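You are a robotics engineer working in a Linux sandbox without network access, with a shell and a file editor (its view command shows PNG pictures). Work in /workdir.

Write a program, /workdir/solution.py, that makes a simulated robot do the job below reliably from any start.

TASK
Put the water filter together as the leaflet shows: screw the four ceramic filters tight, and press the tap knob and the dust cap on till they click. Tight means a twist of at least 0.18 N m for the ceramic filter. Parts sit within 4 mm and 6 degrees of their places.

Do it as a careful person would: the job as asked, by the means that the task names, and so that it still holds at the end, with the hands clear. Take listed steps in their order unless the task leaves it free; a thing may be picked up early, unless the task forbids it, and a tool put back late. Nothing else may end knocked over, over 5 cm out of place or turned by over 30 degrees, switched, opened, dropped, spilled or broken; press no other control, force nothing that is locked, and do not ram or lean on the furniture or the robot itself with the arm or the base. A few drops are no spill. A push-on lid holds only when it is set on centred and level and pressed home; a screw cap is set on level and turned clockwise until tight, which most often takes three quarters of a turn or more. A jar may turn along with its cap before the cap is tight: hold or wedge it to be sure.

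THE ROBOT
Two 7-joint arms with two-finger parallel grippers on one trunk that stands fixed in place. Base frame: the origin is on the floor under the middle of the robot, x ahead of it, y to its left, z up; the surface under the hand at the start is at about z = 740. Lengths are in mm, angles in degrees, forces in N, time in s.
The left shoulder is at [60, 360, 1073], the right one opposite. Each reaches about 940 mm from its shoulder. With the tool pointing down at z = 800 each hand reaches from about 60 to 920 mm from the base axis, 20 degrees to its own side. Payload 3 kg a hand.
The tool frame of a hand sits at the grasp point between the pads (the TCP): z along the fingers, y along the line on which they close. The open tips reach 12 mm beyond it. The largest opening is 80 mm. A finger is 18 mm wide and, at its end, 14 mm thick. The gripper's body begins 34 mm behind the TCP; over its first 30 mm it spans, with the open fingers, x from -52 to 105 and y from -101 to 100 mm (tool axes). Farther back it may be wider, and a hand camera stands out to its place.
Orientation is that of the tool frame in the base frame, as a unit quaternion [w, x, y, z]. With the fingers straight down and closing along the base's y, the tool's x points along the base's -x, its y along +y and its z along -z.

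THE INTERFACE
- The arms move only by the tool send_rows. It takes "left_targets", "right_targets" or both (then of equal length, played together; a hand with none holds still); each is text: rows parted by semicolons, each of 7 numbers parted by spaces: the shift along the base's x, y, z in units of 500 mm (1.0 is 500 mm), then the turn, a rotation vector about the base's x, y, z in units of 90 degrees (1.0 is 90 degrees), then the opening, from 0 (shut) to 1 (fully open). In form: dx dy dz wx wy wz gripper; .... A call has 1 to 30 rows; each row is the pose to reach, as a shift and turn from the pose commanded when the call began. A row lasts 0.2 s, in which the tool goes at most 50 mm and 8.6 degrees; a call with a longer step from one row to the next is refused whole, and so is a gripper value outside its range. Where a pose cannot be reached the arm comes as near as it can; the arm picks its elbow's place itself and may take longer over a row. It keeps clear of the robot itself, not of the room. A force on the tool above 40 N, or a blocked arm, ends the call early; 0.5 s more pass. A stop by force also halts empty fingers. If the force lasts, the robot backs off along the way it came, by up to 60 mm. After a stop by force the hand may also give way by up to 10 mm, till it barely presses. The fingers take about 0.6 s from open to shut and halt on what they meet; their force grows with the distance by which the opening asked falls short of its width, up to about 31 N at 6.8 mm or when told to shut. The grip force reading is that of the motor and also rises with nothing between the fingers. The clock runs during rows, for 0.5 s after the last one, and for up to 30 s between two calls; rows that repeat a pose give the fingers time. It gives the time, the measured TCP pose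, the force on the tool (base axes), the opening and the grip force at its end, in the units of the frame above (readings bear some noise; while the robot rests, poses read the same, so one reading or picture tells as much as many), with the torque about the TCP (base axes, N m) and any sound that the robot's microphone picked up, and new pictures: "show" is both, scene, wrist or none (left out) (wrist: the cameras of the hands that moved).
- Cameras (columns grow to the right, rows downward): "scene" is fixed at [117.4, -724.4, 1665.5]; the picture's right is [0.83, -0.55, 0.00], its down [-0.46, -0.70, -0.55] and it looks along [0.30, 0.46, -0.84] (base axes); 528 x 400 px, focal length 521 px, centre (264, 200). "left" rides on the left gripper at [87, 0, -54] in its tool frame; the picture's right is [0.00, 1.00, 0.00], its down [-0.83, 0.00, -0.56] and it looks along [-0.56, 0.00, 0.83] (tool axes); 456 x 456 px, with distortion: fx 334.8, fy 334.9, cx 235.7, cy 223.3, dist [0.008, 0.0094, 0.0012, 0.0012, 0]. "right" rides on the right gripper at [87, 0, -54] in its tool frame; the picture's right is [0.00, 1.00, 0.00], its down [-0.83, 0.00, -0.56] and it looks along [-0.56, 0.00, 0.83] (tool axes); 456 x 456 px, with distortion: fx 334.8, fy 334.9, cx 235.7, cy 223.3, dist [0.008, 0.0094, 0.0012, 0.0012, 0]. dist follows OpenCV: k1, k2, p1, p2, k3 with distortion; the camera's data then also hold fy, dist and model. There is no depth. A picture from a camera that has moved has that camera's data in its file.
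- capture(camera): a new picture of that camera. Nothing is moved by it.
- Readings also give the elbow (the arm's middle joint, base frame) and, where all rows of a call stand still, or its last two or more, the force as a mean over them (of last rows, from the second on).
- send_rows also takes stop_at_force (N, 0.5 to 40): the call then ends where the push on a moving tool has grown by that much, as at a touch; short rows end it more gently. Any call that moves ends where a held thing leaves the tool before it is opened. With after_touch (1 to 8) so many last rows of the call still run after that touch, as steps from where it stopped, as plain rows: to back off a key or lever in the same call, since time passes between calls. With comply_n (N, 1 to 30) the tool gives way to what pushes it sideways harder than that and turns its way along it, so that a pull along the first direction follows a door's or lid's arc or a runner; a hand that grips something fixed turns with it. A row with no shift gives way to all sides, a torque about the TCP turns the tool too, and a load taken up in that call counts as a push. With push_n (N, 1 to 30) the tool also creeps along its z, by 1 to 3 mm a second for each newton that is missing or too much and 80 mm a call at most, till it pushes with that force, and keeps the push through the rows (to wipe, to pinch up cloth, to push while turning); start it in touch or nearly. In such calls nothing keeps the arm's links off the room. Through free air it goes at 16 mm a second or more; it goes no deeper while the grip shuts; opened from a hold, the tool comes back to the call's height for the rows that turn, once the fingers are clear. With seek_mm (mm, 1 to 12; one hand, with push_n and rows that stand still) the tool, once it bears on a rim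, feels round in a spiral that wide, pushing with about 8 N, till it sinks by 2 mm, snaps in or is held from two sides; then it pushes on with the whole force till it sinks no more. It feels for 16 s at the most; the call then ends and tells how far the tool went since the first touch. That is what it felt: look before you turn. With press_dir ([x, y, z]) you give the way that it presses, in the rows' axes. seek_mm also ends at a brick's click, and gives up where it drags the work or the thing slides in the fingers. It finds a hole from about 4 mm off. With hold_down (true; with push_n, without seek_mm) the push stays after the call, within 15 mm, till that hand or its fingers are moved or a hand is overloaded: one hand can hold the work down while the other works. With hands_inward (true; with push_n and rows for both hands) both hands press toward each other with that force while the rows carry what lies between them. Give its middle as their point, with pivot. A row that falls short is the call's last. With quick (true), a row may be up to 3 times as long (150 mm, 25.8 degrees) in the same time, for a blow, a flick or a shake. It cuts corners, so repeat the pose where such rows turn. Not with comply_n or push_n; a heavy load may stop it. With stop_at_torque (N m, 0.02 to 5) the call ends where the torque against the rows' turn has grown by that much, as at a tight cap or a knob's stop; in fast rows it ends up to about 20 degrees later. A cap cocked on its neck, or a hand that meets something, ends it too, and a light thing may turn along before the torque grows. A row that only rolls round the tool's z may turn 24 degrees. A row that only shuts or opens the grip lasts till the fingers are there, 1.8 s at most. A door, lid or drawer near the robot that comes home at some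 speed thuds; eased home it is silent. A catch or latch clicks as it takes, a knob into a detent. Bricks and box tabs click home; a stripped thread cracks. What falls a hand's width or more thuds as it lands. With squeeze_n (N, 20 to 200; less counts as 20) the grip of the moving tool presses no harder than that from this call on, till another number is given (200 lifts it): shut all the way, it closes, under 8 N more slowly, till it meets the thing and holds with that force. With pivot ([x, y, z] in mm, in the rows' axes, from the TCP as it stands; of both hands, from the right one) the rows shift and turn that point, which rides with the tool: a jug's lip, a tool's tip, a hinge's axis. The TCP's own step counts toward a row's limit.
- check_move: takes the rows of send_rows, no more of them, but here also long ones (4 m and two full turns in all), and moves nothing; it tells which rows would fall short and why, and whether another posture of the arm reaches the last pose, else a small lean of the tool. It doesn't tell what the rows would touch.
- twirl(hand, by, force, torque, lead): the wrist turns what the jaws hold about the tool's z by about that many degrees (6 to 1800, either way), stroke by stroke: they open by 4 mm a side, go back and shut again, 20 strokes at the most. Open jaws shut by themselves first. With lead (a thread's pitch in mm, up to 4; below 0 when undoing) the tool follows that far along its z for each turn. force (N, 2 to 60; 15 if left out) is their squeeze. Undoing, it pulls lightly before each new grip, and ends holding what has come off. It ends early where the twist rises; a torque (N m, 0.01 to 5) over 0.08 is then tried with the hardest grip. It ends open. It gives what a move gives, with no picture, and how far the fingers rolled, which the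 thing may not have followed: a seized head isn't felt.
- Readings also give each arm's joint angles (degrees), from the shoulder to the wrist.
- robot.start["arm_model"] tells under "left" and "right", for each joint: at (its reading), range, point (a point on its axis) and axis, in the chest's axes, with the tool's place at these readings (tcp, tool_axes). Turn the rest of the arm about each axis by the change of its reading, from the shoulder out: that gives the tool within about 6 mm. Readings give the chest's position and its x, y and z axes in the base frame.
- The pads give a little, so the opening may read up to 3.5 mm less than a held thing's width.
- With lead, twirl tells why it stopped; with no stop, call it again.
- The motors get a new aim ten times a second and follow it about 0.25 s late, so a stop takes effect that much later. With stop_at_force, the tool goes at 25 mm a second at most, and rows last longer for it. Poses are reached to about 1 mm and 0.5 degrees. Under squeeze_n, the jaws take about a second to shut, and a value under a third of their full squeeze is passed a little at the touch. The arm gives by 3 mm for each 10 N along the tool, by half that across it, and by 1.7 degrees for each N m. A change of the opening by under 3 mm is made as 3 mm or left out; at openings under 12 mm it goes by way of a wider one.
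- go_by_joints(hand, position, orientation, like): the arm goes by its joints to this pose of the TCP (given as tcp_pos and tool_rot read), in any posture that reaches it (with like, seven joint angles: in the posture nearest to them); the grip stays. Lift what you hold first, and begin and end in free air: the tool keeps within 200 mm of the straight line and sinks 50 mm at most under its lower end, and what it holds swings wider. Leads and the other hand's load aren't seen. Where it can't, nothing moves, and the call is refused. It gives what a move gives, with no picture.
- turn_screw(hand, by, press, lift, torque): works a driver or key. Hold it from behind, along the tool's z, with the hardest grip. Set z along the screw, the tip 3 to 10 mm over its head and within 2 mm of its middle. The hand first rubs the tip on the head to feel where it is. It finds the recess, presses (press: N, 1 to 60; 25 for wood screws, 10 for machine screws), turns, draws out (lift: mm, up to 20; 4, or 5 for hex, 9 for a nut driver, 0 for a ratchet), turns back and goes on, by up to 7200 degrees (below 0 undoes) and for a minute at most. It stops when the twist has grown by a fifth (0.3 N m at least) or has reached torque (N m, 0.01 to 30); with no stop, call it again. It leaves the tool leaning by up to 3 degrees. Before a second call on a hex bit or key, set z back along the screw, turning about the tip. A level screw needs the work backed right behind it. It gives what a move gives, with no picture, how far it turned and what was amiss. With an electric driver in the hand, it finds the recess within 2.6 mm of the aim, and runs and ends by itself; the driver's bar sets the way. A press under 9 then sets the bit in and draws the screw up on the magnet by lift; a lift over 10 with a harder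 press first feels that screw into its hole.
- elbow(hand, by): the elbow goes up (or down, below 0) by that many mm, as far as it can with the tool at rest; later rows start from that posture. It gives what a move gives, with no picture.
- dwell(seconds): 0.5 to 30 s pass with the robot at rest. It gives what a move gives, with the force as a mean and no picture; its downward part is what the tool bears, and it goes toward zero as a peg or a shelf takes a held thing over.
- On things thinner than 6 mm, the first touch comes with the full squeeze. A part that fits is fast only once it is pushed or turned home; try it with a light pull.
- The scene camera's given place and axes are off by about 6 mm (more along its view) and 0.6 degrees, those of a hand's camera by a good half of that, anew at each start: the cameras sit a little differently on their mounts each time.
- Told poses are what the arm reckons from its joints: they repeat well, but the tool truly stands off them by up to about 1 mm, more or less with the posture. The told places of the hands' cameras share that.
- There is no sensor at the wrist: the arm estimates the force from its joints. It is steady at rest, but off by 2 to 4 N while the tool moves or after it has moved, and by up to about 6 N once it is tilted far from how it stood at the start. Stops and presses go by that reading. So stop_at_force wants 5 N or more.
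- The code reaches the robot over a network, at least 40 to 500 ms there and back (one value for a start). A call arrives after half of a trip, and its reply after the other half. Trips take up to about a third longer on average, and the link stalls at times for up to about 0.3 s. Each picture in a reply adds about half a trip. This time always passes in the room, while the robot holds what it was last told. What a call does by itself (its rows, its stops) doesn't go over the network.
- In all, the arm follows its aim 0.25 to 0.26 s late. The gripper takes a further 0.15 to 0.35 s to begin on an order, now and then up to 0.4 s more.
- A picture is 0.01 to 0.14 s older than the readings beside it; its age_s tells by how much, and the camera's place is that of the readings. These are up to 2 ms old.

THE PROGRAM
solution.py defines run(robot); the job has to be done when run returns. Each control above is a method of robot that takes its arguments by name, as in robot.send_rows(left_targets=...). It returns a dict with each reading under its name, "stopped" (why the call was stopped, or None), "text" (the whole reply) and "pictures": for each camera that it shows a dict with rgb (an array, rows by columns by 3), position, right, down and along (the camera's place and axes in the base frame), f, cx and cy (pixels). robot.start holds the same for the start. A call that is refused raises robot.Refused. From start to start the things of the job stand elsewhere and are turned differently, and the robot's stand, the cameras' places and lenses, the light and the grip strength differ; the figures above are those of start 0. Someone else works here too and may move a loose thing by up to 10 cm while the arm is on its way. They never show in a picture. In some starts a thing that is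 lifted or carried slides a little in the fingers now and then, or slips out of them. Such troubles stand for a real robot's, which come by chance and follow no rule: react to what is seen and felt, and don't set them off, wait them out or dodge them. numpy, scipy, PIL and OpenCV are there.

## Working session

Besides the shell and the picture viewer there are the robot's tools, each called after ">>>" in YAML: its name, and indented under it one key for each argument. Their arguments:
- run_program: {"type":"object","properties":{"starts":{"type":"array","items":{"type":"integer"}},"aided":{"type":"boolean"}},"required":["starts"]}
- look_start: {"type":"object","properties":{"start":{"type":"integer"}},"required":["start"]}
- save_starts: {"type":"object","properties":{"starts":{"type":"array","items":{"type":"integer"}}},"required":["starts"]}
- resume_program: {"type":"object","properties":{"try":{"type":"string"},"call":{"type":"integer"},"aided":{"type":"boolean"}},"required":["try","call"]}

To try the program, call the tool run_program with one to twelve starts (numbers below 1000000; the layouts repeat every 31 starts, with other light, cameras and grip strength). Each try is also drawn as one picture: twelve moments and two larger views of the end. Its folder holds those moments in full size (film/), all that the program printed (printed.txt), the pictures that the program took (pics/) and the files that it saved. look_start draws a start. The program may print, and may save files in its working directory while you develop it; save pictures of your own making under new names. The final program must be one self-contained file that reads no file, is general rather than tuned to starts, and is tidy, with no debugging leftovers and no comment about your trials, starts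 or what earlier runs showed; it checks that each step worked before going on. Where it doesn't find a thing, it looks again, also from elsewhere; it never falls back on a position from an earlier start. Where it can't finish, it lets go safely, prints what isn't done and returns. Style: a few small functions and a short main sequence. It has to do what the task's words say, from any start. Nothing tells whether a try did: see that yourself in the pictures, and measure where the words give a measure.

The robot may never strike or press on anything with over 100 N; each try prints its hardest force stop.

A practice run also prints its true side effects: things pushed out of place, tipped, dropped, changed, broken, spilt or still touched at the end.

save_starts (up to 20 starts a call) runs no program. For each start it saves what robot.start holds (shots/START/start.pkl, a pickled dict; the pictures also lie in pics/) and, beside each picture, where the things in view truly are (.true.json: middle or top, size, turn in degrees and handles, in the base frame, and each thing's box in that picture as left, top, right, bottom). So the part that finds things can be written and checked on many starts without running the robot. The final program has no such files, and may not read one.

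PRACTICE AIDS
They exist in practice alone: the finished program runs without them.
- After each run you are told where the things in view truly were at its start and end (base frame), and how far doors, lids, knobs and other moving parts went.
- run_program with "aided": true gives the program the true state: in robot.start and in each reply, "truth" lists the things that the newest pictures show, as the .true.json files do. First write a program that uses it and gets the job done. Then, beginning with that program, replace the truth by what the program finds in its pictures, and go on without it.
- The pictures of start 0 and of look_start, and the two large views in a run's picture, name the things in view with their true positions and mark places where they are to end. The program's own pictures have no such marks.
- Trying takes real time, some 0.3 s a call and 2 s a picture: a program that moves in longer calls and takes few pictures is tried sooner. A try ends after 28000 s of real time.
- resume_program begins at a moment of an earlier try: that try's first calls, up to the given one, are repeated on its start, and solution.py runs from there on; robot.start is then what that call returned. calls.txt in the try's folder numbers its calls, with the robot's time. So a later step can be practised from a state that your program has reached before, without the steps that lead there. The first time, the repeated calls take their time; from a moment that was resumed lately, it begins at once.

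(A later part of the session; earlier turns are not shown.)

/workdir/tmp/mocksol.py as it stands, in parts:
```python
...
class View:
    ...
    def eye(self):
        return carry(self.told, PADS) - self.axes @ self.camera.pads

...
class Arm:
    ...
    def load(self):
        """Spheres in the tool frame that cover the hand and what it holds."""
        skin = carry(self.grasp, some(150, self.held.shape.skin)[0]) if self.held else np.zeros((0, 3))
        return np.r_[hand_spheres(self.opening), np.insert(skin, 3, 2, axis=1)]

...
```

View /workdir/runs/055_start334/film.png

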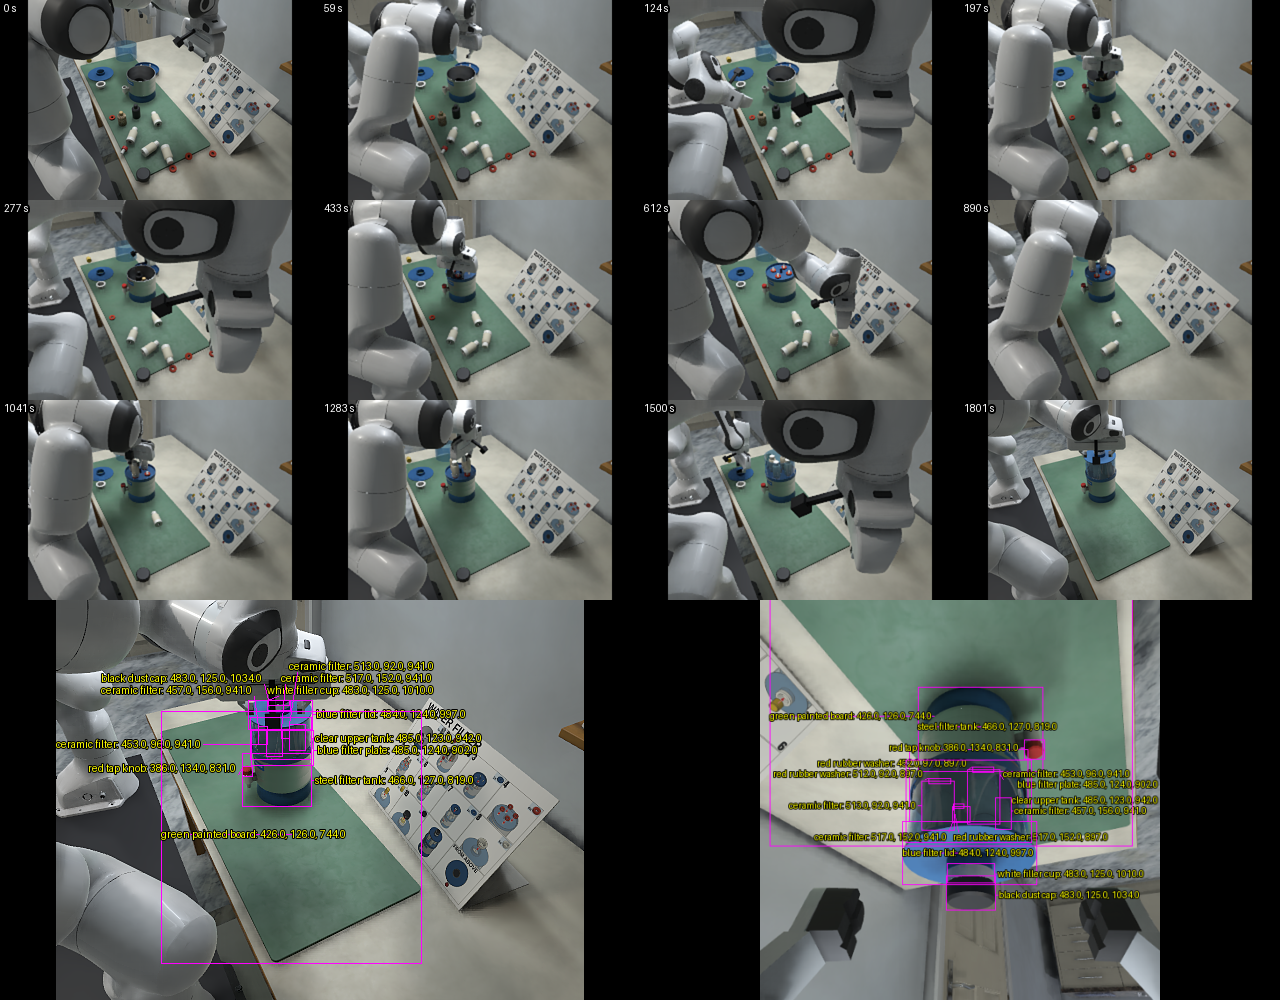

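>>> run_program:
  starts: [330,331,332,333,335,336]

```text
start 330: the program ran to its end; ended at 1779 s after 872 calls; force stops 0; side effects: none; picture: runs/056_start330/film.png
truly, at the start (base frame, mm): steel filter tank middle [523.0, -30.0, 819.0], turned -90.0 degrees; black cartridge middle [341.0, -193.0, 789.0], turned -23.0 degrees; beige cartridge middle [366.0, -36.0, 789.0], turned 149.0 degrees; blue filter plate middle [636.0, 146.0, 769.0], turned -179.0 degrees; red rubber washer middle [370.0, -126.0, 753.0], turned -54.0 degrees; red rubber washer middle [508.0, -351.0, 753.0], turned -22.0 degrees; red rubber washer middle [326.0, -486.0, 753.0], turned -46.0 degrees; red rubber washer middle [302.0, -379.0, 753.0], turned 90.0 degrees; clear upper tank middle [617.0, 409.0, 796.0], turned -51.0 degrees; blue filter lid middle [370.0, 204.0, 762.0], turned -89.0 degrees; white filler cup middle [355.0, 44.0, 762.0], turned -56.0 degrees; yellow felt plug middle [425.0, 379.0, 766.0], turned -52.0 degrees; red tap knob middle [454.0, -245.0, 762.0], turned 11.0 degrees; ceramic filter middle [593.0, -175.0, 767.0], turned 98.0 degrees; ceramic filter middle [459.0, -437.0, 767.0], turned -156.0 degrees; ceramic filter middle [388.0, -303.0, 767.0], turned -74.0 degrees
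truly, at the end (base frame, mm): steel filter tank middle [514.0, -26.0, 819.0], turned -82.0 degrees; blue filter plate middle [533.0, -23.0, 902.0], turned 98.0 degrees; red rubber washer middle [498.0, 3.0, 897.0], turned -17.0 degrees; red rubber washer middle [566.0, -49.0, 897.0], turned 67.0 degrees; red rubber washer middle [506.0, -57.0, 897.0], turned 111.0 degrees; clear upper tank middle [533.0, -23.0, 942.0], turned -88.0 degrees; blue filter lid middle [533.0, -23.0, 997.0], turned -171.0 degrees; white filler cup middle [532.0, -24.0, 1010.0], turned -49.0 degrees; yellow felt plug middle [533.0, -23.0, 1018.0], turned 178.0 degrees; red tap knob middle [435.0, -37.0, 831.0], turned -131.0 degrees; ceramic filter middle [507.0, -57.0, 941.0], turned -130.0 degrees; ceramic filter middle [558.0, 11.0, 941.0], turned -161.0 degrees; ceramic filter middle [499.0, 2.0, 941.0], turned -165.0 degrees; ceramic filter middle [567.0, -49.0, 941.0], turned -160.0 degrees; black dust cap middle [532.0, -24.0, 1034.0], turned 49.0 degrees; green painted board middle [481.0, -30.0, 744.0], turned -90.0 degrees
Trouble: the left arm finds no free way
Trouble: the left arm finds no free way
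The water filter is put together.

start 331: the program ran to its end; ended at 1605 s after 817 calls; force stops 0; side effects: none; picture: runs/056_start331/film.png
truly, at the start (base frame, mm): steel filter tank middle [474.0, -103.0, 819.0], turned -90.0 degrees; black cartridge middle [303.0, -15.0, 789.0], turned -156.0 degrees; beige cartridge middle [260.0, -542.0, 789.0], turned 118.0 degrees; blue filter plate middle [520.0, 87.0, 769.0], turned -90.0 degrees; red rubber washer middle [372.0, -256.0, 753.0], turned -142.0 degrees; red rubber washer middle [557.0, -593.0, 744.0], turned 16.0 degrees; red rubber washer middle [275.0, -372.0, 753.0], turned -164.0 degrees; red rubber washer middle [274.0, -453.0, 753.0], turned -76.0 degrees; clear upper tank middle [609.0, 306.0, 796.0], turned -159.0 degrees; blue filter lid middle [344.0, 187.0, 762.0], turned -90.0 degrees; white filler cup middle [261.0, -128.0, 762.0], turned 140.0 degrees; yellow felt plug middle [368.0, 17.0, 766.0], turned -91.0 degrees; red tap knob middle [383.0, -416.0, 762.0], turned 162.0 degrees; ceramic filter middle [468.0, -412.0, 767.0], turned 50.0 degrees; ceramic filter middle [296.0, -259.0, 767.0], turned 83.0 degrees; ceramic filter middle [559.0, -241.0, 767.0], turned 96.0 degrees
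truly, at the end (base frame, mm): steel filter tank middle [475.0, -104.0, 819.0], turned -91.0 degrees; blue filter plate middle [493.0, -106.0, 902.0], turned -92.0 degrees; red rubber washer middle [464.0, -74.0, 897.0], turned -54.0 degrees; red rubber washer middle [525.0, -77.0, 897.0], turned 14.0 degrees; red rubber washer middle [462.0, -134.0, 897.0], turned -136.0 degrees; red rubber washer middle [521.0, -137.0, 897.0], turned -79.0 degrees; clear upper tank middle [493.0, -106.0, 942.0], turned 108.0 degrees; blue filter lid middle [493.0, -105.0, 997.0], turned 163.0 degrees; white filler cup middle [494.0, -105.0, 1010.0], turned 166.0 degrees; yellow felt plug middle [494.0, -105.0, 1018.0], turned -98.0 degrees; red tap knob middle [395.0, -102.0, 831.0], turned 162.0 degrees; ceramic filter middle [465.0, -75.0, 941.0], turned -123.0 degrees; ceramic filter middle [462.0, -134.0, 941.0], turned -95.0 degrees; ceramic filter middle [522.0, -137.0, 941.0], turned 39.0 degrees; ceramic filter middle [525.0, -77.0, 941.0], turned -109.0 degrees; black dust cap middle [494.0, -105.0, 1034.0], turned -7.0 degrees
The water filter is put together.

start 332: the program ran to its end; ended at 1886 s after 975 calls; force stops 0; side effects: none; picture: runs/056_start332/film.png
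truly, at the start (base frame, mm): steel filter tank middle [522.0, -30.0, 819.0], turned -90.0 degrees; black cartridge middle [475.0, -238.0, 789.0], turned -93.0 degrees; beige cartridge middle [359.0, -43.0, 789.0], turned 123.0 degrees; blue filter plate middle [635.0, 152.0, 769.0], turned 79.0 degrees; red rubber washer middle [537.0, -467.0, 753.0], turned 156.0 degrees; red rubber washer middle [541.0, -520.0, 744.0], turned -86.0 degrees; red rubber washer middle [382.0, -468.0, 753.0], turned -1.0 degrees; red rubber washer middle [584.0, -139.0, 753.0], turned -137.0 degrees; clear upper tank middle [661.0, 362.0, 797.0], turned 148.0 degrees; blue filter lid middle [392.0, 260.0, 762.0], turned -90.0 degrees; white filler cup middle [421.0, 123.0, 762.0], turned -3.0 degrees; yellow felt plug middle [520.0, 509.0, 757.0], turned 33.0 degrees; red tap knob middle [510.0, -180.0, 762.0], turned -9.0 degrees; ceramic filter middle [687.0, -100.0, 760.0], turned -78.0 degrees; ceramic filter middle [321.0, -109.0, 767.0], turned 116.0 degrees; ceramic filter middle [477.0, -610.0, 759.0], turned -84.0 degrees
truly, at the end (base frame, mm): steel filter tank middle [527.0, -38.0, 819.0], turned -100.0 degrees; blue filter plate middle [544.0, -42.0, 902.0], turned -11.0 degrees; red rubber washer middle [567.0, -77.0, 897.0], turned -53.0 degrees; red rubber washer middle [508.0, -66.0, 897.0], turned 135.0 degrees; clear upper tank middle [544.0, -43.0, 942.0], turned 148.0 degrees; blue filter lid middle [544.0, -42.0, 997.0], turned 169.0 degrees; white filler cup middle [545.0, -42.0, 1010.0], turned 1.0 degrees; yellow felt plug middle [545.0, -42.0, 1018.0], turned -25.0 degrees; red tap knob middle [448.0, -24.0, 831.0], turned 152.0 degrees; ceramic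 filter middle [509.0, -66.0, 941.0], turned 18.0 degrees; ceramic filter middle [520.0, -7.0, 941.0], turned 175.0 degrees; ceramic filter middle [568.0, -77.0, 941.0], turned -152.0 degrees; ceramic filter middle [579.0, -18.0, 941.0], turned -112.0 degrees; black dust cap middle [545.0, -42.0, 1034.0], turned -125.0 degrees; green painted board middle [481.0, -30.0, 744.0], turned -90.0 degrees
Trouble: the filter could not be gripped where it was
Trouble: the filter is not where it was
Trouble: the clear is not where it was
Trouble: the clear slipped
The water filter is put together.

start 333: the program ran to its end; ended at 1944 s after 965 calls; force stops 0; side effects: none; picture: runs/056_start333/film.png
truly, at the start (base frame, mm): steel filter tank middle [573.0, -30.0, 819.0], turned -90.0 degrees; black cartridge middle [546.0, 95.0, 789.0], turned -144.0 degrees; beige cartridge middle [639.0, -584.0, 780.0], turned -136.0 degrees; blue filter plate middle [733.0, 183.0, 767.0], turned -86.0 degrees; red rubber washer middle [524.0, -158.0, 753.0], turned -157.0 degrees; red rubber washer middle [395.0, -94.0, 753.0], turned 104.0 degrees; red rubber washer middle [348.0, -245.0, 752.0], turned 176.0 degrees; red rubber washer middle [394.0, -361.0, 753.0], turned 121.0 degrees; clear upper tank middle [585.0, 455.0, 796.0], turned 17.0 degrees; blue filter lid middle [442.0, 260.0, 762.0], turned -90.0 degrees; white filler cup middle [417.0, 74.0, 762.0], turned 179.0 degrees; yellow felt plug middle [575.0, 241.0, 766.0], turned 27.0 degrees; red tap knob middle [344.0, -88.0, 755.0], turned 161.0 degrees; ceramic filter middle [382.0, -185.0, 767.0], turned -46.0 degrees; ceramic filter middle [551.0, -290.0, 767.0], turned -107.0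 degrees; ceramic filter middle [680.0, -489.0, 767.0], turned 38.0 degrees
truly, at the end (base frame, mm): steel filter tank middle [575.0, -24.0, 819.0], turned -92.0 degrees; blue filter plate middle [594.0, -24.0, 902.0], turned -92.0 degrees; red rubber washer middle [562.0, -53.0, 897.0], turned 86.0 degrees; red rubber washer middle [622.0, -55.0, 897.0], turned -82.0 degrees; red rubber washer middle [625.0, 6.0, 897.0], turned 132.0 degrees; clear upper tank middle [594.0, -25.0, 942.0], turned -91.0 degrees; blue filter lid middle [593.0, -26.0, 997.0], turned -124.0 degrees; white filler cup middle [593.0, -25.0, 1010.0], turned -150.0 degrees; yellow felt plug middle [592.0, -24.0, 1018.0], turned -12.0 degrees; red tap knob middle [494.0, -21.0, 831.0], turned -136.0 degrees; ceramic filter middle [623.0, -55.0, 941.0], turned 86.0 degrees; ceramic filter middle [563.0, -53.0, 941.0], turned -126.0 degrees; ceramic filter middle [625.0, 5.0, 941.0], turned -38.0 degrees; ceramic filter middle [565.0, 7.0, 941.0], turned -67.0 degrees; black dust cap middle [593.0, -25.0, 1034.0], turned -114.0 degrees; green painted board middle [531.0, -29.0, 744.0], turned -90.0 degrees
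Trouble: the left arm finds no free way
Trouble: the filter slipped
Trouble: the cup does not go into its seat
Trouble: the cup slipped
The water filter is put together.

start 335: the program ran to its end; ended at 1733 s after 875 calls; force stops 0; side effects: none; picture: runs/056_start335/film.png
truly, at the start (base frame, mm): steel filter tank middle [572.0, 20.0, 819.0], turned -90.0 degrees; black cartridge middle [429.0, -278.0, 789.0], turned 59.0 degrees; beige cartridge middle [360.0, -414.0, 789.0], turned 154.0 degrees; blue filter plate middle [668.0, 263.0, 769.0], turned -1.0 degrees; red rubber washer middle [702.0, 21.0, 753.0], turned 49.0 degrees; red rubber washer middle [344.0, -232.0, 750.0], turned -123.0 degrees; red rubber washer middle [419.0, -67.0, 753.0], turned 167.0 degrees; red rubber washer middle [600.0, -503.0, 744.0], turned 126.0 degrees; clear upper tank middle [645.0, 462.0, 797.0], turned -113.0 degrees; blue filter lid middle [439.0, 276.0, 762.0], turned -4.0 degrees; white filler cup middle [375.0, 441.0, 762.0], turned 78.0 degrees; yellow felt plug middle [486.0, 470.0, 766.0], turned -30.0 degrees; red tap knob middle [461.0, -491.0, 753.0], turned -114.0 degrees; ceramic filter middle [684.0, -421.0, 767.0], turned -174.0 degrees; ceramic filter middle [650.0, -139.0, 767.0], turned 60.0 degrees; ceramic filter middle [530.0, -286.0, 767.0], turned -96.0 degrees
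truly, at the end (base frame, mm): steel filter tank middle [512.0, -5.0, 819.0], turned -82.0 degrees; blue filter plate middle [530.0, -3.0, 902.0], turned -82.0 degrees; red rubber washer middle [504.0, -37.0, 897.0], turned 13.0 degrees; red rubber washer middle [496.0, 23.0, 897.0], turned -26.0 degrees; red rubber washer middle [564.0, -29.0, 897.0], turned -104.0 degrees; clear upper tank middle [529.0, -4.0, 942.0], turned 165.0 degrees; blue filter lid middle [529.0, -3.0, 997.0], turned -83.0 degrees; white filler cup middle [529.0, -2.0, 1010.0], turned -34.0 degrees; yellow felt plug middle [529.0, -2.0, 1018.0], turned -79.0 degrees; red tap knob middle [433.0, -16.0, 831.0], turned 143.0 degrees; ceramic filter middle [556.0, 31.0, 941.0], turned -100.0 degrees; ceramic filter middle [504.0, -37.0, 941.0], turned 35.0 degrees; ceramic filter middle [564.0, -29.0, 941.0], turned -58.0 degrees; ceramic filter middle [497.0, 23.0, 941.0], turned 74.0 degrees; black dust cap middle [529.0, -2.0, 1034.0], turned 155.0 degrees; green painted board middle [530.0, 20.0, 744.0], turned -90.0 degrees
Trouble: the washer could not be gripped where it was
Trouble: the lid slipped
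The water filter is put together.

start 336: the program ran to its end; ended at 1527 s after 808 calls; force stops 1, the hardest at 40 N; side effects: none; picture: runs/056_start336/film.png
truly, at the start (base frame, mm): steel filter tank middle [472.0, 70.0, 819.0], turned -90.0 degrees; black cartridge middle [294.0, -262.0, 789.0], turned -136.0 degrees; beige cartridge middle [357.0, -260.0, 789.0], turned 96.0 degrees; blue filter plate middle [595.0, 258.0, 769.0], turned 100.0 degrees; red rubber washer middle [276.0, -159.0, 753.0], turned 4.0 degrees; red rubber washer middle [478.0, -233.0, 753.0], turned 61.0 degrees; red rubber washer middle [407.0, -49.0, 753.0], turned 93.0 degrees; red rubber washer middle [408.0, -332.0, 753.0], turned 169.0 degrees; clear upper tank middle [581.0, 513.0, 795.0], turned 71.0 degrees; blue filter lid middle [342.0, 360.0, 762.0], turned -90.0 degrees; white filler cup middle [398.0, 491.0, 762.0], turned 98.0 degrees; yellow felt plug middle [326.0, 595.0, 757.0], turned 142.0 degrees; red tap knob middle [363.0, -41.0, 762.0], turned -17.0 degrees; ceramic filter middle [571.0, -336.0, 768.0], turned 99.0 degrees; ceramic filter middle [584.0, -231.0, 768.0], turned -166.0 degrees; ceramic filter middle [462.0, -433.0, 758.0], turned -76.0 degrees
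truly, at the end (base frame, mm): steel filter tank middle [474.0, 74.0, 819.0], turned -91.0 degrees; blue filter plate middle [493.0, 74.0, 902.0], turned 89.0 degrees; red rubber washer middle [462.0, 44.0, 897.0], turned -25.0 degrees; red rubber washer middle [523.0, 44.0, 897.0], turned -176.0 degrees; red rubber washer middle [523.0, 103.0, 897.0], turned -148.0 degrees; clear upper tank middle [493.0, 74.0, 942.0], turned 27.0 degrees; blue filter lid middle [492.0, 75.0, 997.0], turned -136.0 degrees; white filler cup middle [492.0, 74.0, 1010.0], turned 37.0 degrees; yellow felt plug middle [491.0, 74.0, 1018.0], turned 51.0 degrees; red tap knob middle [394.0, 76.0, 831.0], turned -170.0 degrees; ceramic filter middle [523.0, 104.0, 941.0], turned -49.0 degrees; ceramic filter middle [462.0, 44.0, 941.0], turned -88.0 degrees; ceramic filter middle [522.0, 44.0, 941.0], turned -119.0 degrees; ceramic filter middle [463.0, 104.0, 941.0], turned -105.0 degrees; black dust cap middle [492.0, 74.0, 1034.0], turned 124.0 degrees; green painted board middle [431.0, 71.0, 744.0], turned -90.0 degrees
Trouble: the cap is not where it was
The water filter is put together.
```

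```bash
cd /workdir && cat > tmp/verify2.py <<'EOF'
import glob,json,cv2,numpy as np
# true end places: tank middle, tank turn, plate turn, plate, clear, lid, cup, plug, cap, knob
E={334:((466,127),-95,-94,(485,124),(485,123),(484,124),(483,125),(483,125),(483,125),(386,134)),
350:((518,74),-87,-87,(536,75),(536,74),(537,74),(536,74),(535,74),(536,74),(438,70)),
354:((524,119),-88,91,(544,120),(544,119),(544,119),(543,118),(544,118),(543,118),(444,117)),
355:((473,73),-92,-92,(492,72),(493,73),(491,72),(490,72),(491,72),(490,72),(393,75)),
328:((456,0),-105,76,(474,-4),(474,-4),(474,-4),(473,-4),(473,-3),(473,-4),(378,20)),
329:((472,2),-91,-91,(489,1),(489,0),(488,1),(489,2),(490,2),(489,2),(392,3)),
330:((514,-26),-82,98,(533,-23),(533,-23),(533,-23),(532,-24),(533,-23),(532,-24),(435,-37)),
331:((475,-104),-91,-92,(493,-106),(493,-106),(493,-105),(494,-105),(494,-105),(494,-105),(395,-102)),
332:((527,-38),-100,-11,(544,-42),(544,-43),(544,-42),(545,-42),(545,-42),(545,-42),(448,-24)),
333:((575,-24),-92,-92,(594,-24),(594,-25),(593,-26),(593,-25),(592,-24),(593,-25),(494,-21)),
335:((512,-5),-82,-82,(530,-3),(529,-4),(529,-3),(529,-2),(529,-2),(529,-2),(433,-16)),
336:((474,74),-91,89,(493,74),(493,74),(492,75),(492,74),(491,74),(492,74),(394,76))}
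AX={}
for s,(t,yaw,py,*ps) in E.items():
    d=np.array([np.cos(np.radians(yaw+90)),np.sin(np.radians(yaw+90))]);a=np.array(t)+17.5*d;AX[s]=a
    print(s,'offsets',[round(float(np.linalg.norm(np.array(p)-a)),1) for p in ps[:-1]],'knob',round(float(np.linalg.norm(ps[-1]-(a-98*d))),1),'plate turn',(py-yaw+45)%90-45)
AX[335]=np.array((590,20))
def pics(run):
    for f in sorted(glob.glob(run+'/pics/*.png'),key=lambda f:int(f.split('/')[-1].split('_')[0])):
        if 'scene' not in f: yield f,json.load(open(f[:-3]+'json'))
def proj(p,P):
    d=np.array(P)-p['position'];l=np.array([d@p['right'],d@p['down'],d@p['along']])
    return l[:2]/l[2]*p['f']+(p['cx'],p['cy']),l[2]
def tile(f,s):
    im=cv2.resize(cv2.imread(f),(300,300));cv2.putText(im,f"{s}:{f.split('/')[-1][:-4]}",(5,18),0,.55,(0,255,255),2);return im
tiles=[]
for s,(x,y) in AX.items():
    run=glob.glob(f'runs/05[56]_start{s}')[0];last=None
    for f,p in pics(run):
        n=int(f.split('/')[-1].split('_')[0])
        (u,v),z=proj(p,(x,y,890));eye=np.array(p['position'])
        if n<60 or not(z>0 and 80<u<376 and 80<v<400 and eye[2]>985 and np.hypot(eye[0]-x,eye[1]-y)<140): continue
        im=cv2.imread(f).astype(float);c=im[int(v)+5:int(v)+50,int(u)-50:int(u)+50]
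        if ((c[...,0]+8)/(c[...,2]+8)>1.6).mean()>0.35: break
        last=f
    tiles.append(tile(last,s))
cv2.imwrite('tmp/a.png',np.vstack([np.hstack(tiles[i:i+4]) for i in (0,4,8)]))
AX[335]=np.array((529,-3));tiles=[]
for s,(x,y) in AX.items():
    run=glob.glob(f'runs/05[56]_start{s}')[0];best=(0,None)
    for f,p in pics(run):
        (u,v),z=proj(p,(x,y,897));eye=np.array(p['position'])
        if not(z>60 and 90<u<366 and 90<v<366 and eye[2]>985): continue
        h=int(65*p['f']/z);c=cv2.getRectSubPix(cv2.imread(f),(2*h,2*h),(u,v)).astype(float)
        red=(((c[...,2]+8)/(c[...,1]+8)>1.7)&((c[...,2]+8)/(c[...,0]+8)>1.7)).astype(np.uint8)
        k,_,st,_=cv2.connectedComponentsWithStats(red);big=(st[1:,4]>0.006*red.size).sum()
        blue=((c[...,0]+8)/(c[...,2]+8)>1.6).mean()
        score=(min(big,4)+red.mean())*(blue>0.2)
        if score>best[0]: best=(score,f)
    tiles.append(tile(best[1],s))
cv2.imwrite('tmp/b.png',np.vstack([np.hstack(tiles[i:i+4]) for i in (0,4,8)]))
EOF
python tmp/verify2.py
```

```text
334 offsets [2.2, 2.9, 1.6, 0.6, 0.6, 0.6] knob 0.2 plate turn 1
350 offsets [0.5, 1.1, 1.8, 1.1, 1.0, 1.1] knob 0.4 plate turn 0
354 offsets [2.5, 2.6, 2.6, 2.2, 3.0, 2.2] knob 0.9 plate turn -1
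355 offsets [1.6, 2.6, 0.6, 0.6, 0.6, 0.6] knob 0.9 plate turn 0
328 offsets [1.2, 1.2, 1.2, 0.5, 1.5, 0.5] knob 0.9 plate turn 1
329 offsets [0.9, 1.8, 1.7, 0.6, 0.6, 0.6] knob 0.6 plate turn 0
330 offsets [1.8, 1.8, 1.8, 0.8, 1.8, 0.8] knob 0.7 plate turn 0
331 offsets [1.8, 1.8, 0.9, 1.7, 1.7, 1.7] knob 0.8 plate turn -1
332 offsets [1.0, 2.0, 1.0, 1.2, 1.2, 1.2] knob 0.3 plate turn -1
333 offsets [1.6, 1.6, 1.5, 0.6, 0.8, 0.6] knob 0.6 plate turn 0
335 offsets [0.8, 1.5, 0.5, 0.7, 0.7, 0.7] knob 0.7 plate turn 0
336 offsets [1.5, 1.5, 1.4, 0.6, 0.6, 0.6] knob 0.8 plate turn 0
```

View /workdir/runs/056_start335/film.png

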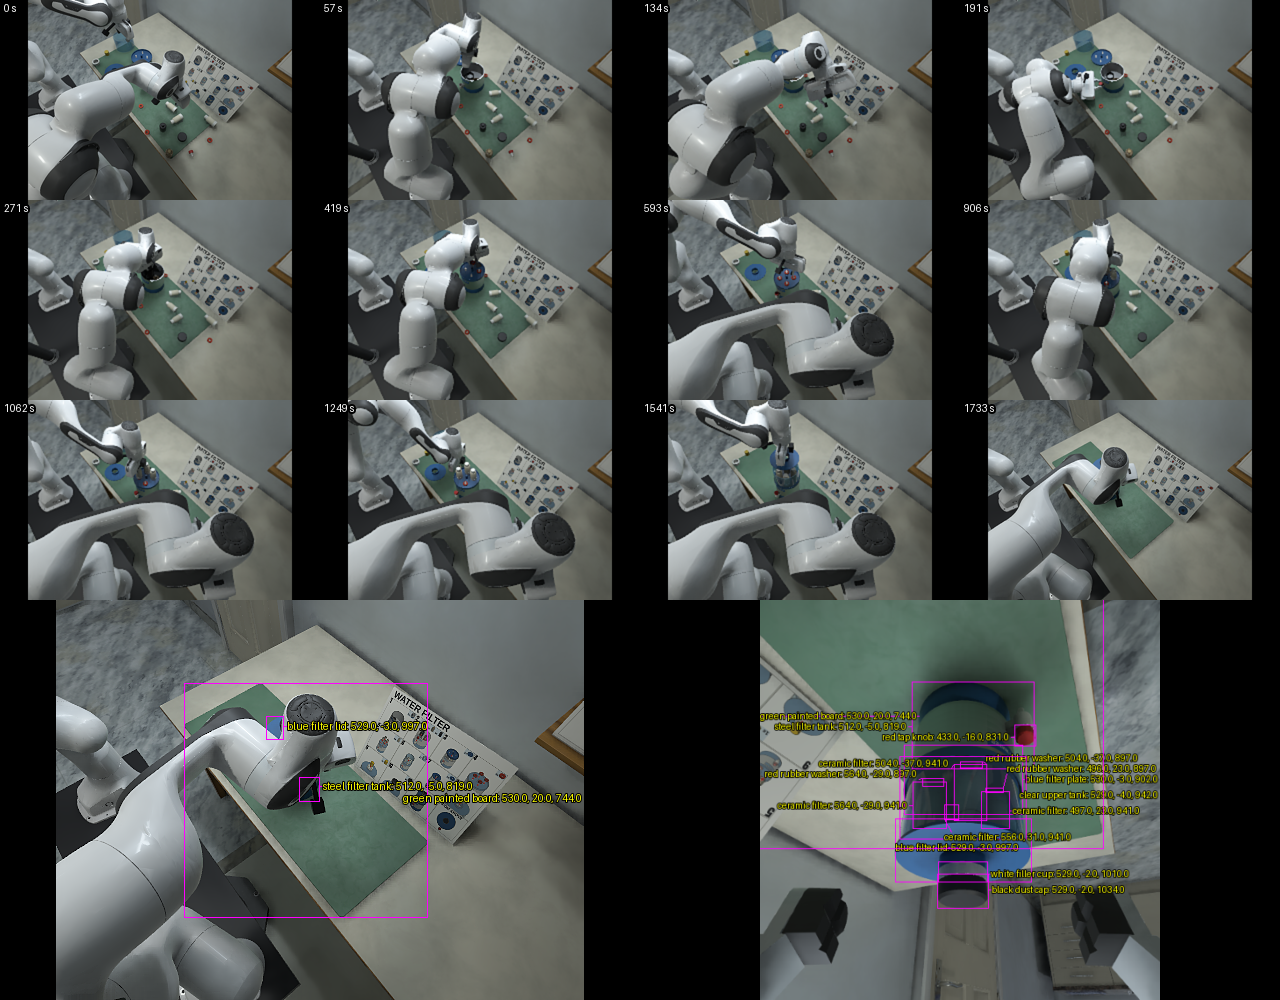

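View /workdir/tmp/a.png

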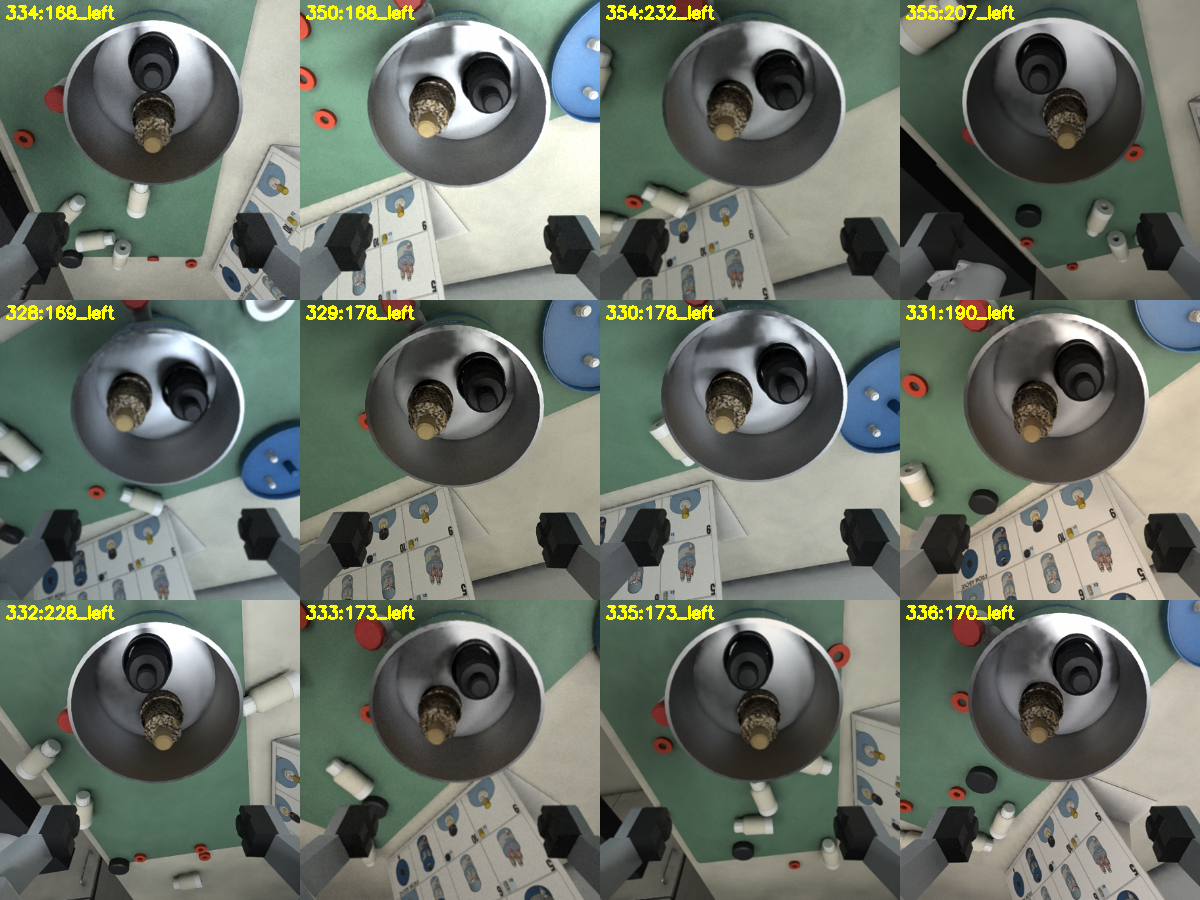

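View /workdir/tmp/b.png

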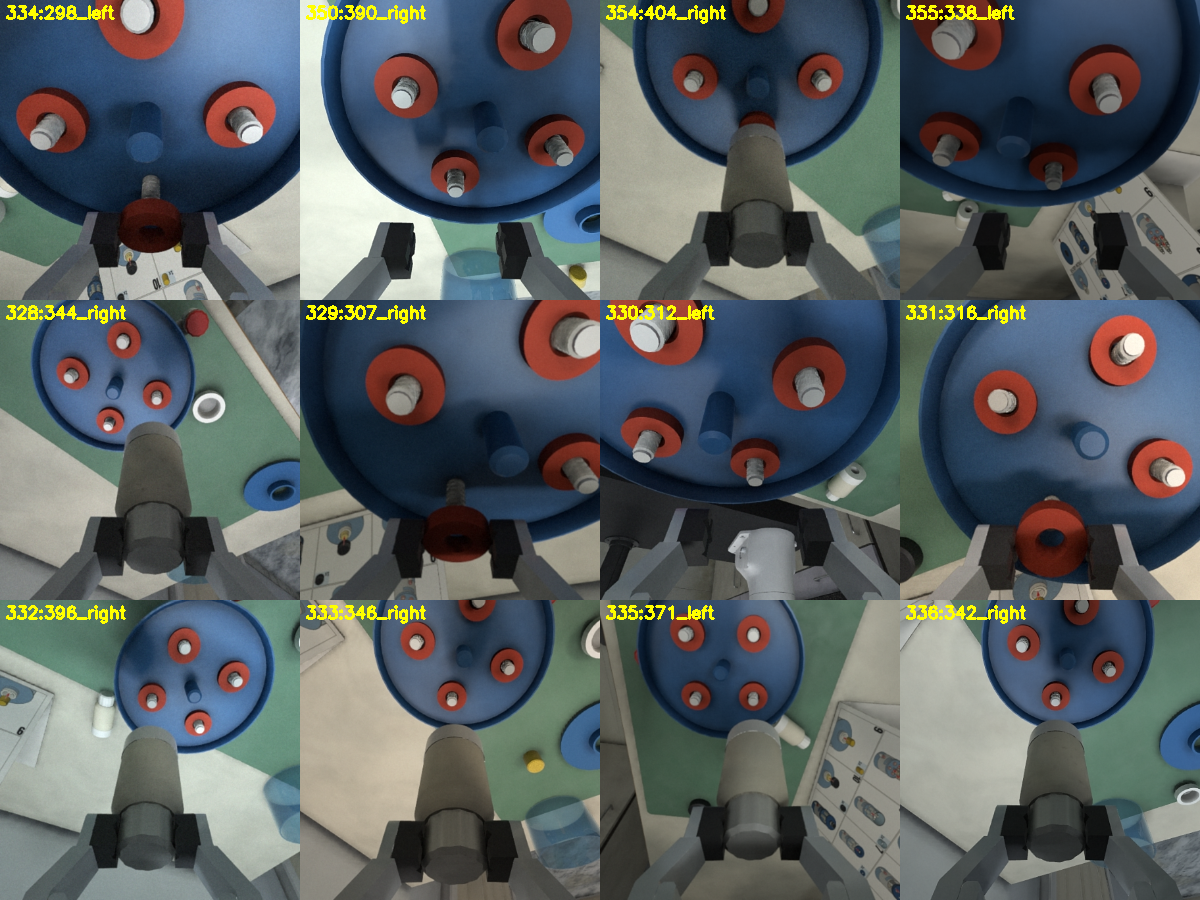

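```bash
cd /workdir && awk '$2>430 && $2<600' runs/056_start335/calls.txt | tr '\n' ';'; echo; ls runs/056_start335/pics/*.png | sed 's/.*\///' | sort -n | tr '\n' ' ' | cut -c1-1500; echo; grep -n -E "open\(|pickle|/workdir|truth|start [0-9]|TODO|debug" solution.py; cmp solution.py tmp/final_055.py && echo same; cat tmp/sheet.py
```

```text
223 431.0 s send_rows;224 431.1 s capture;225 438.3 s go_by_joints;226 440.2 s go_by_joints;227 441.9 s send_rows;228 444.5 s go_by_joints;229 447.2 s go_by_joints;230 448.8 s go_by_joints;231 448.9 s capture;232 452.9 s send_rows;233 453.0 s capture;234 456.7 s send_rows;235 458.3 s send_rows;236 459.9 s send_rows;237 460.0 s capture;238 461.9 s go_by_joints;239 463.9 s go_by_joints;240 464.8 s go_by_joints;241 464.9 s capture;242 467.5 s send_rows;243 467.6 s capture;244 470.3 s send_rows;245 471.1 s send_rows;246 474.5 s send_rows;247 475.3 s send_rows;248 476.9 s send_rows;249 479.3 s send_rows;250 479.4 s capture;251 480.5 s send_rows;252 480.6 s capture;253 500.5 s send_rows;254 503.4 s go_by_joints;255 505.6 s go_by_joints;256 507.1 s go_by_joints;257 510.7 s send_rows;258 514.1 s send_rows;259 515.3 s send_rows;260 516.1 s send_rows;261 518.6 s send_rows;262 521.0 s send_rows;263 524.0 s go_by_joints;264 525.6 s go_by_joints;265 527.2 s go_by_joints;266 528.1 s go_by_joints;267 528.2 s capture;268 531.6 s go_by_joints;269 531.8 s capture;270 534.5 s go_by_joints;271 534.6 s capture;272 537.6 s go_by_joints;273 537.7 s capture;274 543.9 s send_rows;275 547.5 s go_by_joints;276 548.5 s go_by_joints;277 548.6 s capture;278 552.6 s send_rows;279 552.7 s capture;280 557.0 s send_rows;281 558.9 s send_rows;282 560.6 s send_rows;283 560.7 s capture;284 563.0 s go_by_joints;285 564.8 s go_by_joints;286 565.7 s go_by_joints;287 565.8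 s capture;288 568.4 s send_rows;289 568.5 s capture;290 571.3 s send_rows;291 572.1 s send_rows;292 575.5 s send_rows;293 576.9 s send_rows;294 579.3 s send_rows;295 579.4 s capture;296 580.5 s send_rows;297 580.6 s capture;298 592.9 s send_rows;299 595.2 s go_by_joints;300 596.3 s go_by_joints;301 596.4 s capture;
000_left.png 000_right.png 000_scene.png 003_right.png 007_left.png 009_left.png 012_left.png 014_left.png 016_left.png 019_left.png 023_right.png 025_right.png 027_right.png 030_right.png 032_right.png 035_right.png 038_right.png 042_right.png 046_right.png 053_left.png 056_left.png 060_left.png 064_left.png 073_right.png 075_right.png 084_right.png 086_right.png 091_right.png 098_right.png 101_right.png 114_right.png 116_right.png 121_right.png 126_right.png 129_right.png 135_right.png 138_right.png 142_right.png 144_right.png 149_right.png 152_right.png 155_right.png 162_right.png 165_right.png 171_left.png 173_left.png 178_left.png 180_left.png 185_left.png 189_left.png 191_left.png 199_left.png 201_left.png 207_right.png 210_right.png 215_right.png 220_right.png 223_right.png 229_right.png 231_right.png 236_right.png 238_right.png 242_right.png 247_right.png 250_right.png 256_right.png 258_right.png 266_left.png 268_left.png 272_left.png 276_left.png 279_left.png 286_left.png 288_left.png 305_left.png 307_left.png 309_left.png 311_left.png 315_left.png 317_left.png 322_left.png 326_left.png 328_left.png 334_left.png 336_left.png 341_left.png 343_left.png 347_left.png 352_left.png 362_left.png 364_left.png 368_left.png 371_left.png 373_left.png 421_left.png 423_left.png 430_right.png 433_right.png 437_right.png 442_right.png 450_right.png 452_right.png 457_right.png 461_right.png 463_right.png 510_right.png 512_right.png 516_right.png 518_right.png 522_right.png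 524_right

same
import sys,glob,json,cv2,numpy as np
run,a,b=sys.argv[1],int(sys.argv[2]),int(sys.argv[3]);size=int(sys.argv[4]) if len(sys.argv)>4 else 220;cols=1400//size
fs=sorted([f for f in glob.glob(f'/workdir/runs/{run}/pics/*.png') if 'scene' not in f and a<=int(f.split('/')[-1].split('_')[0])<=b],key=lambda f:int(f.split('/')[-1].split('_')[0]))
T=[]
for f in fs:
    im=cv2.resize(cv2.imread(f),(size,size),interpolation=cv2.INTER_AREA);cv2.putText(im,f.split('/')[-1][:-4],(4,16),0,.5,(0,255,255),2);T.append(im)
T+=[np.zeros_like(T[0])]*(-len(T)%cols)
cv2.imwrite('/workdir/tmp/a.png',np.vstack([np.hstack(T[i:i+cols]) for i in range(0,len(T),cols)]));print(len(fs))
```

```bash
cd /workdir && python - <<'EOF'
import glob,cv2,numpy as np
rows=[]
for s,n in ((334,298),(329,307)):
    fs=sorted([f for f in glob.glob(f'runs/055_start{s}/pics/*.png') if 'scene' not in f and int(f.split('/')[-1].split('_')[0])>=n],key=lambda f:int(f.split('/')[-1].split('_')[0]))[:4]
    T=[]
    for f in fs:
        im=cv2.resize(cv2.imread(f),(280,280));cv2.putText(im,f"{s}:{f.split('/')[-1][:-4]}",(4,16),0,.5,(0,255,255),2);T.append(im)
    rows.append(np.hstack(T))
cv2.imwrite('tmp/a.png',np.vstack(rows))
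EOF
grep -h Trouble runs/05[56]_start*/printed.txt | sort | uniq -c | sort -rn; grep -l slipped runs/05[56]_start*/printed.txt | wc -l; for d in runs/05[56]_start*; do cmp -s $d/solution.py solution.py || echo differs $d; done
```

```text
      3 Trouble: the left arm finds no free way
      3 Trouble: the filter slipped
      3 Trouble: the filter is not where it was
      2 Trouble: the lid slipped
      2 Trouble: the filter could not be gripped where it was
      1 Trouble: the washer does not go into its seat
      1 Trouble: the washer could not be gripped where it was
      1 Trouble: the plug slipped
      1 Trouble: the cup slipped
      1 Trouble: the cup does not go into its seat
      1 Trouble: the clear slipped
      1 Trouble: the clear is not where it was
      1 Trouble: the cap is not where it was
5
```

View /workdir/tmp/a.png

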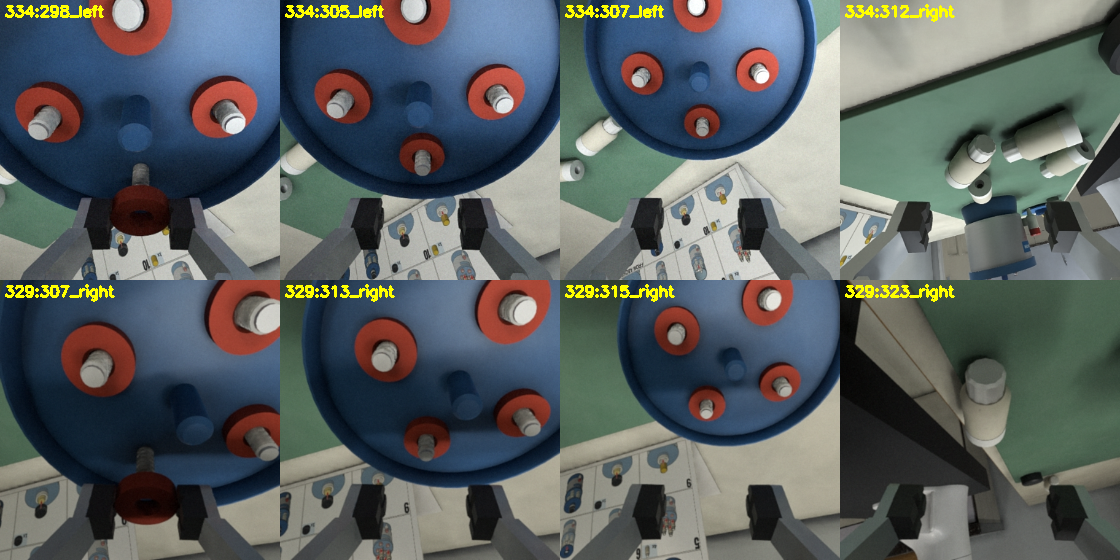

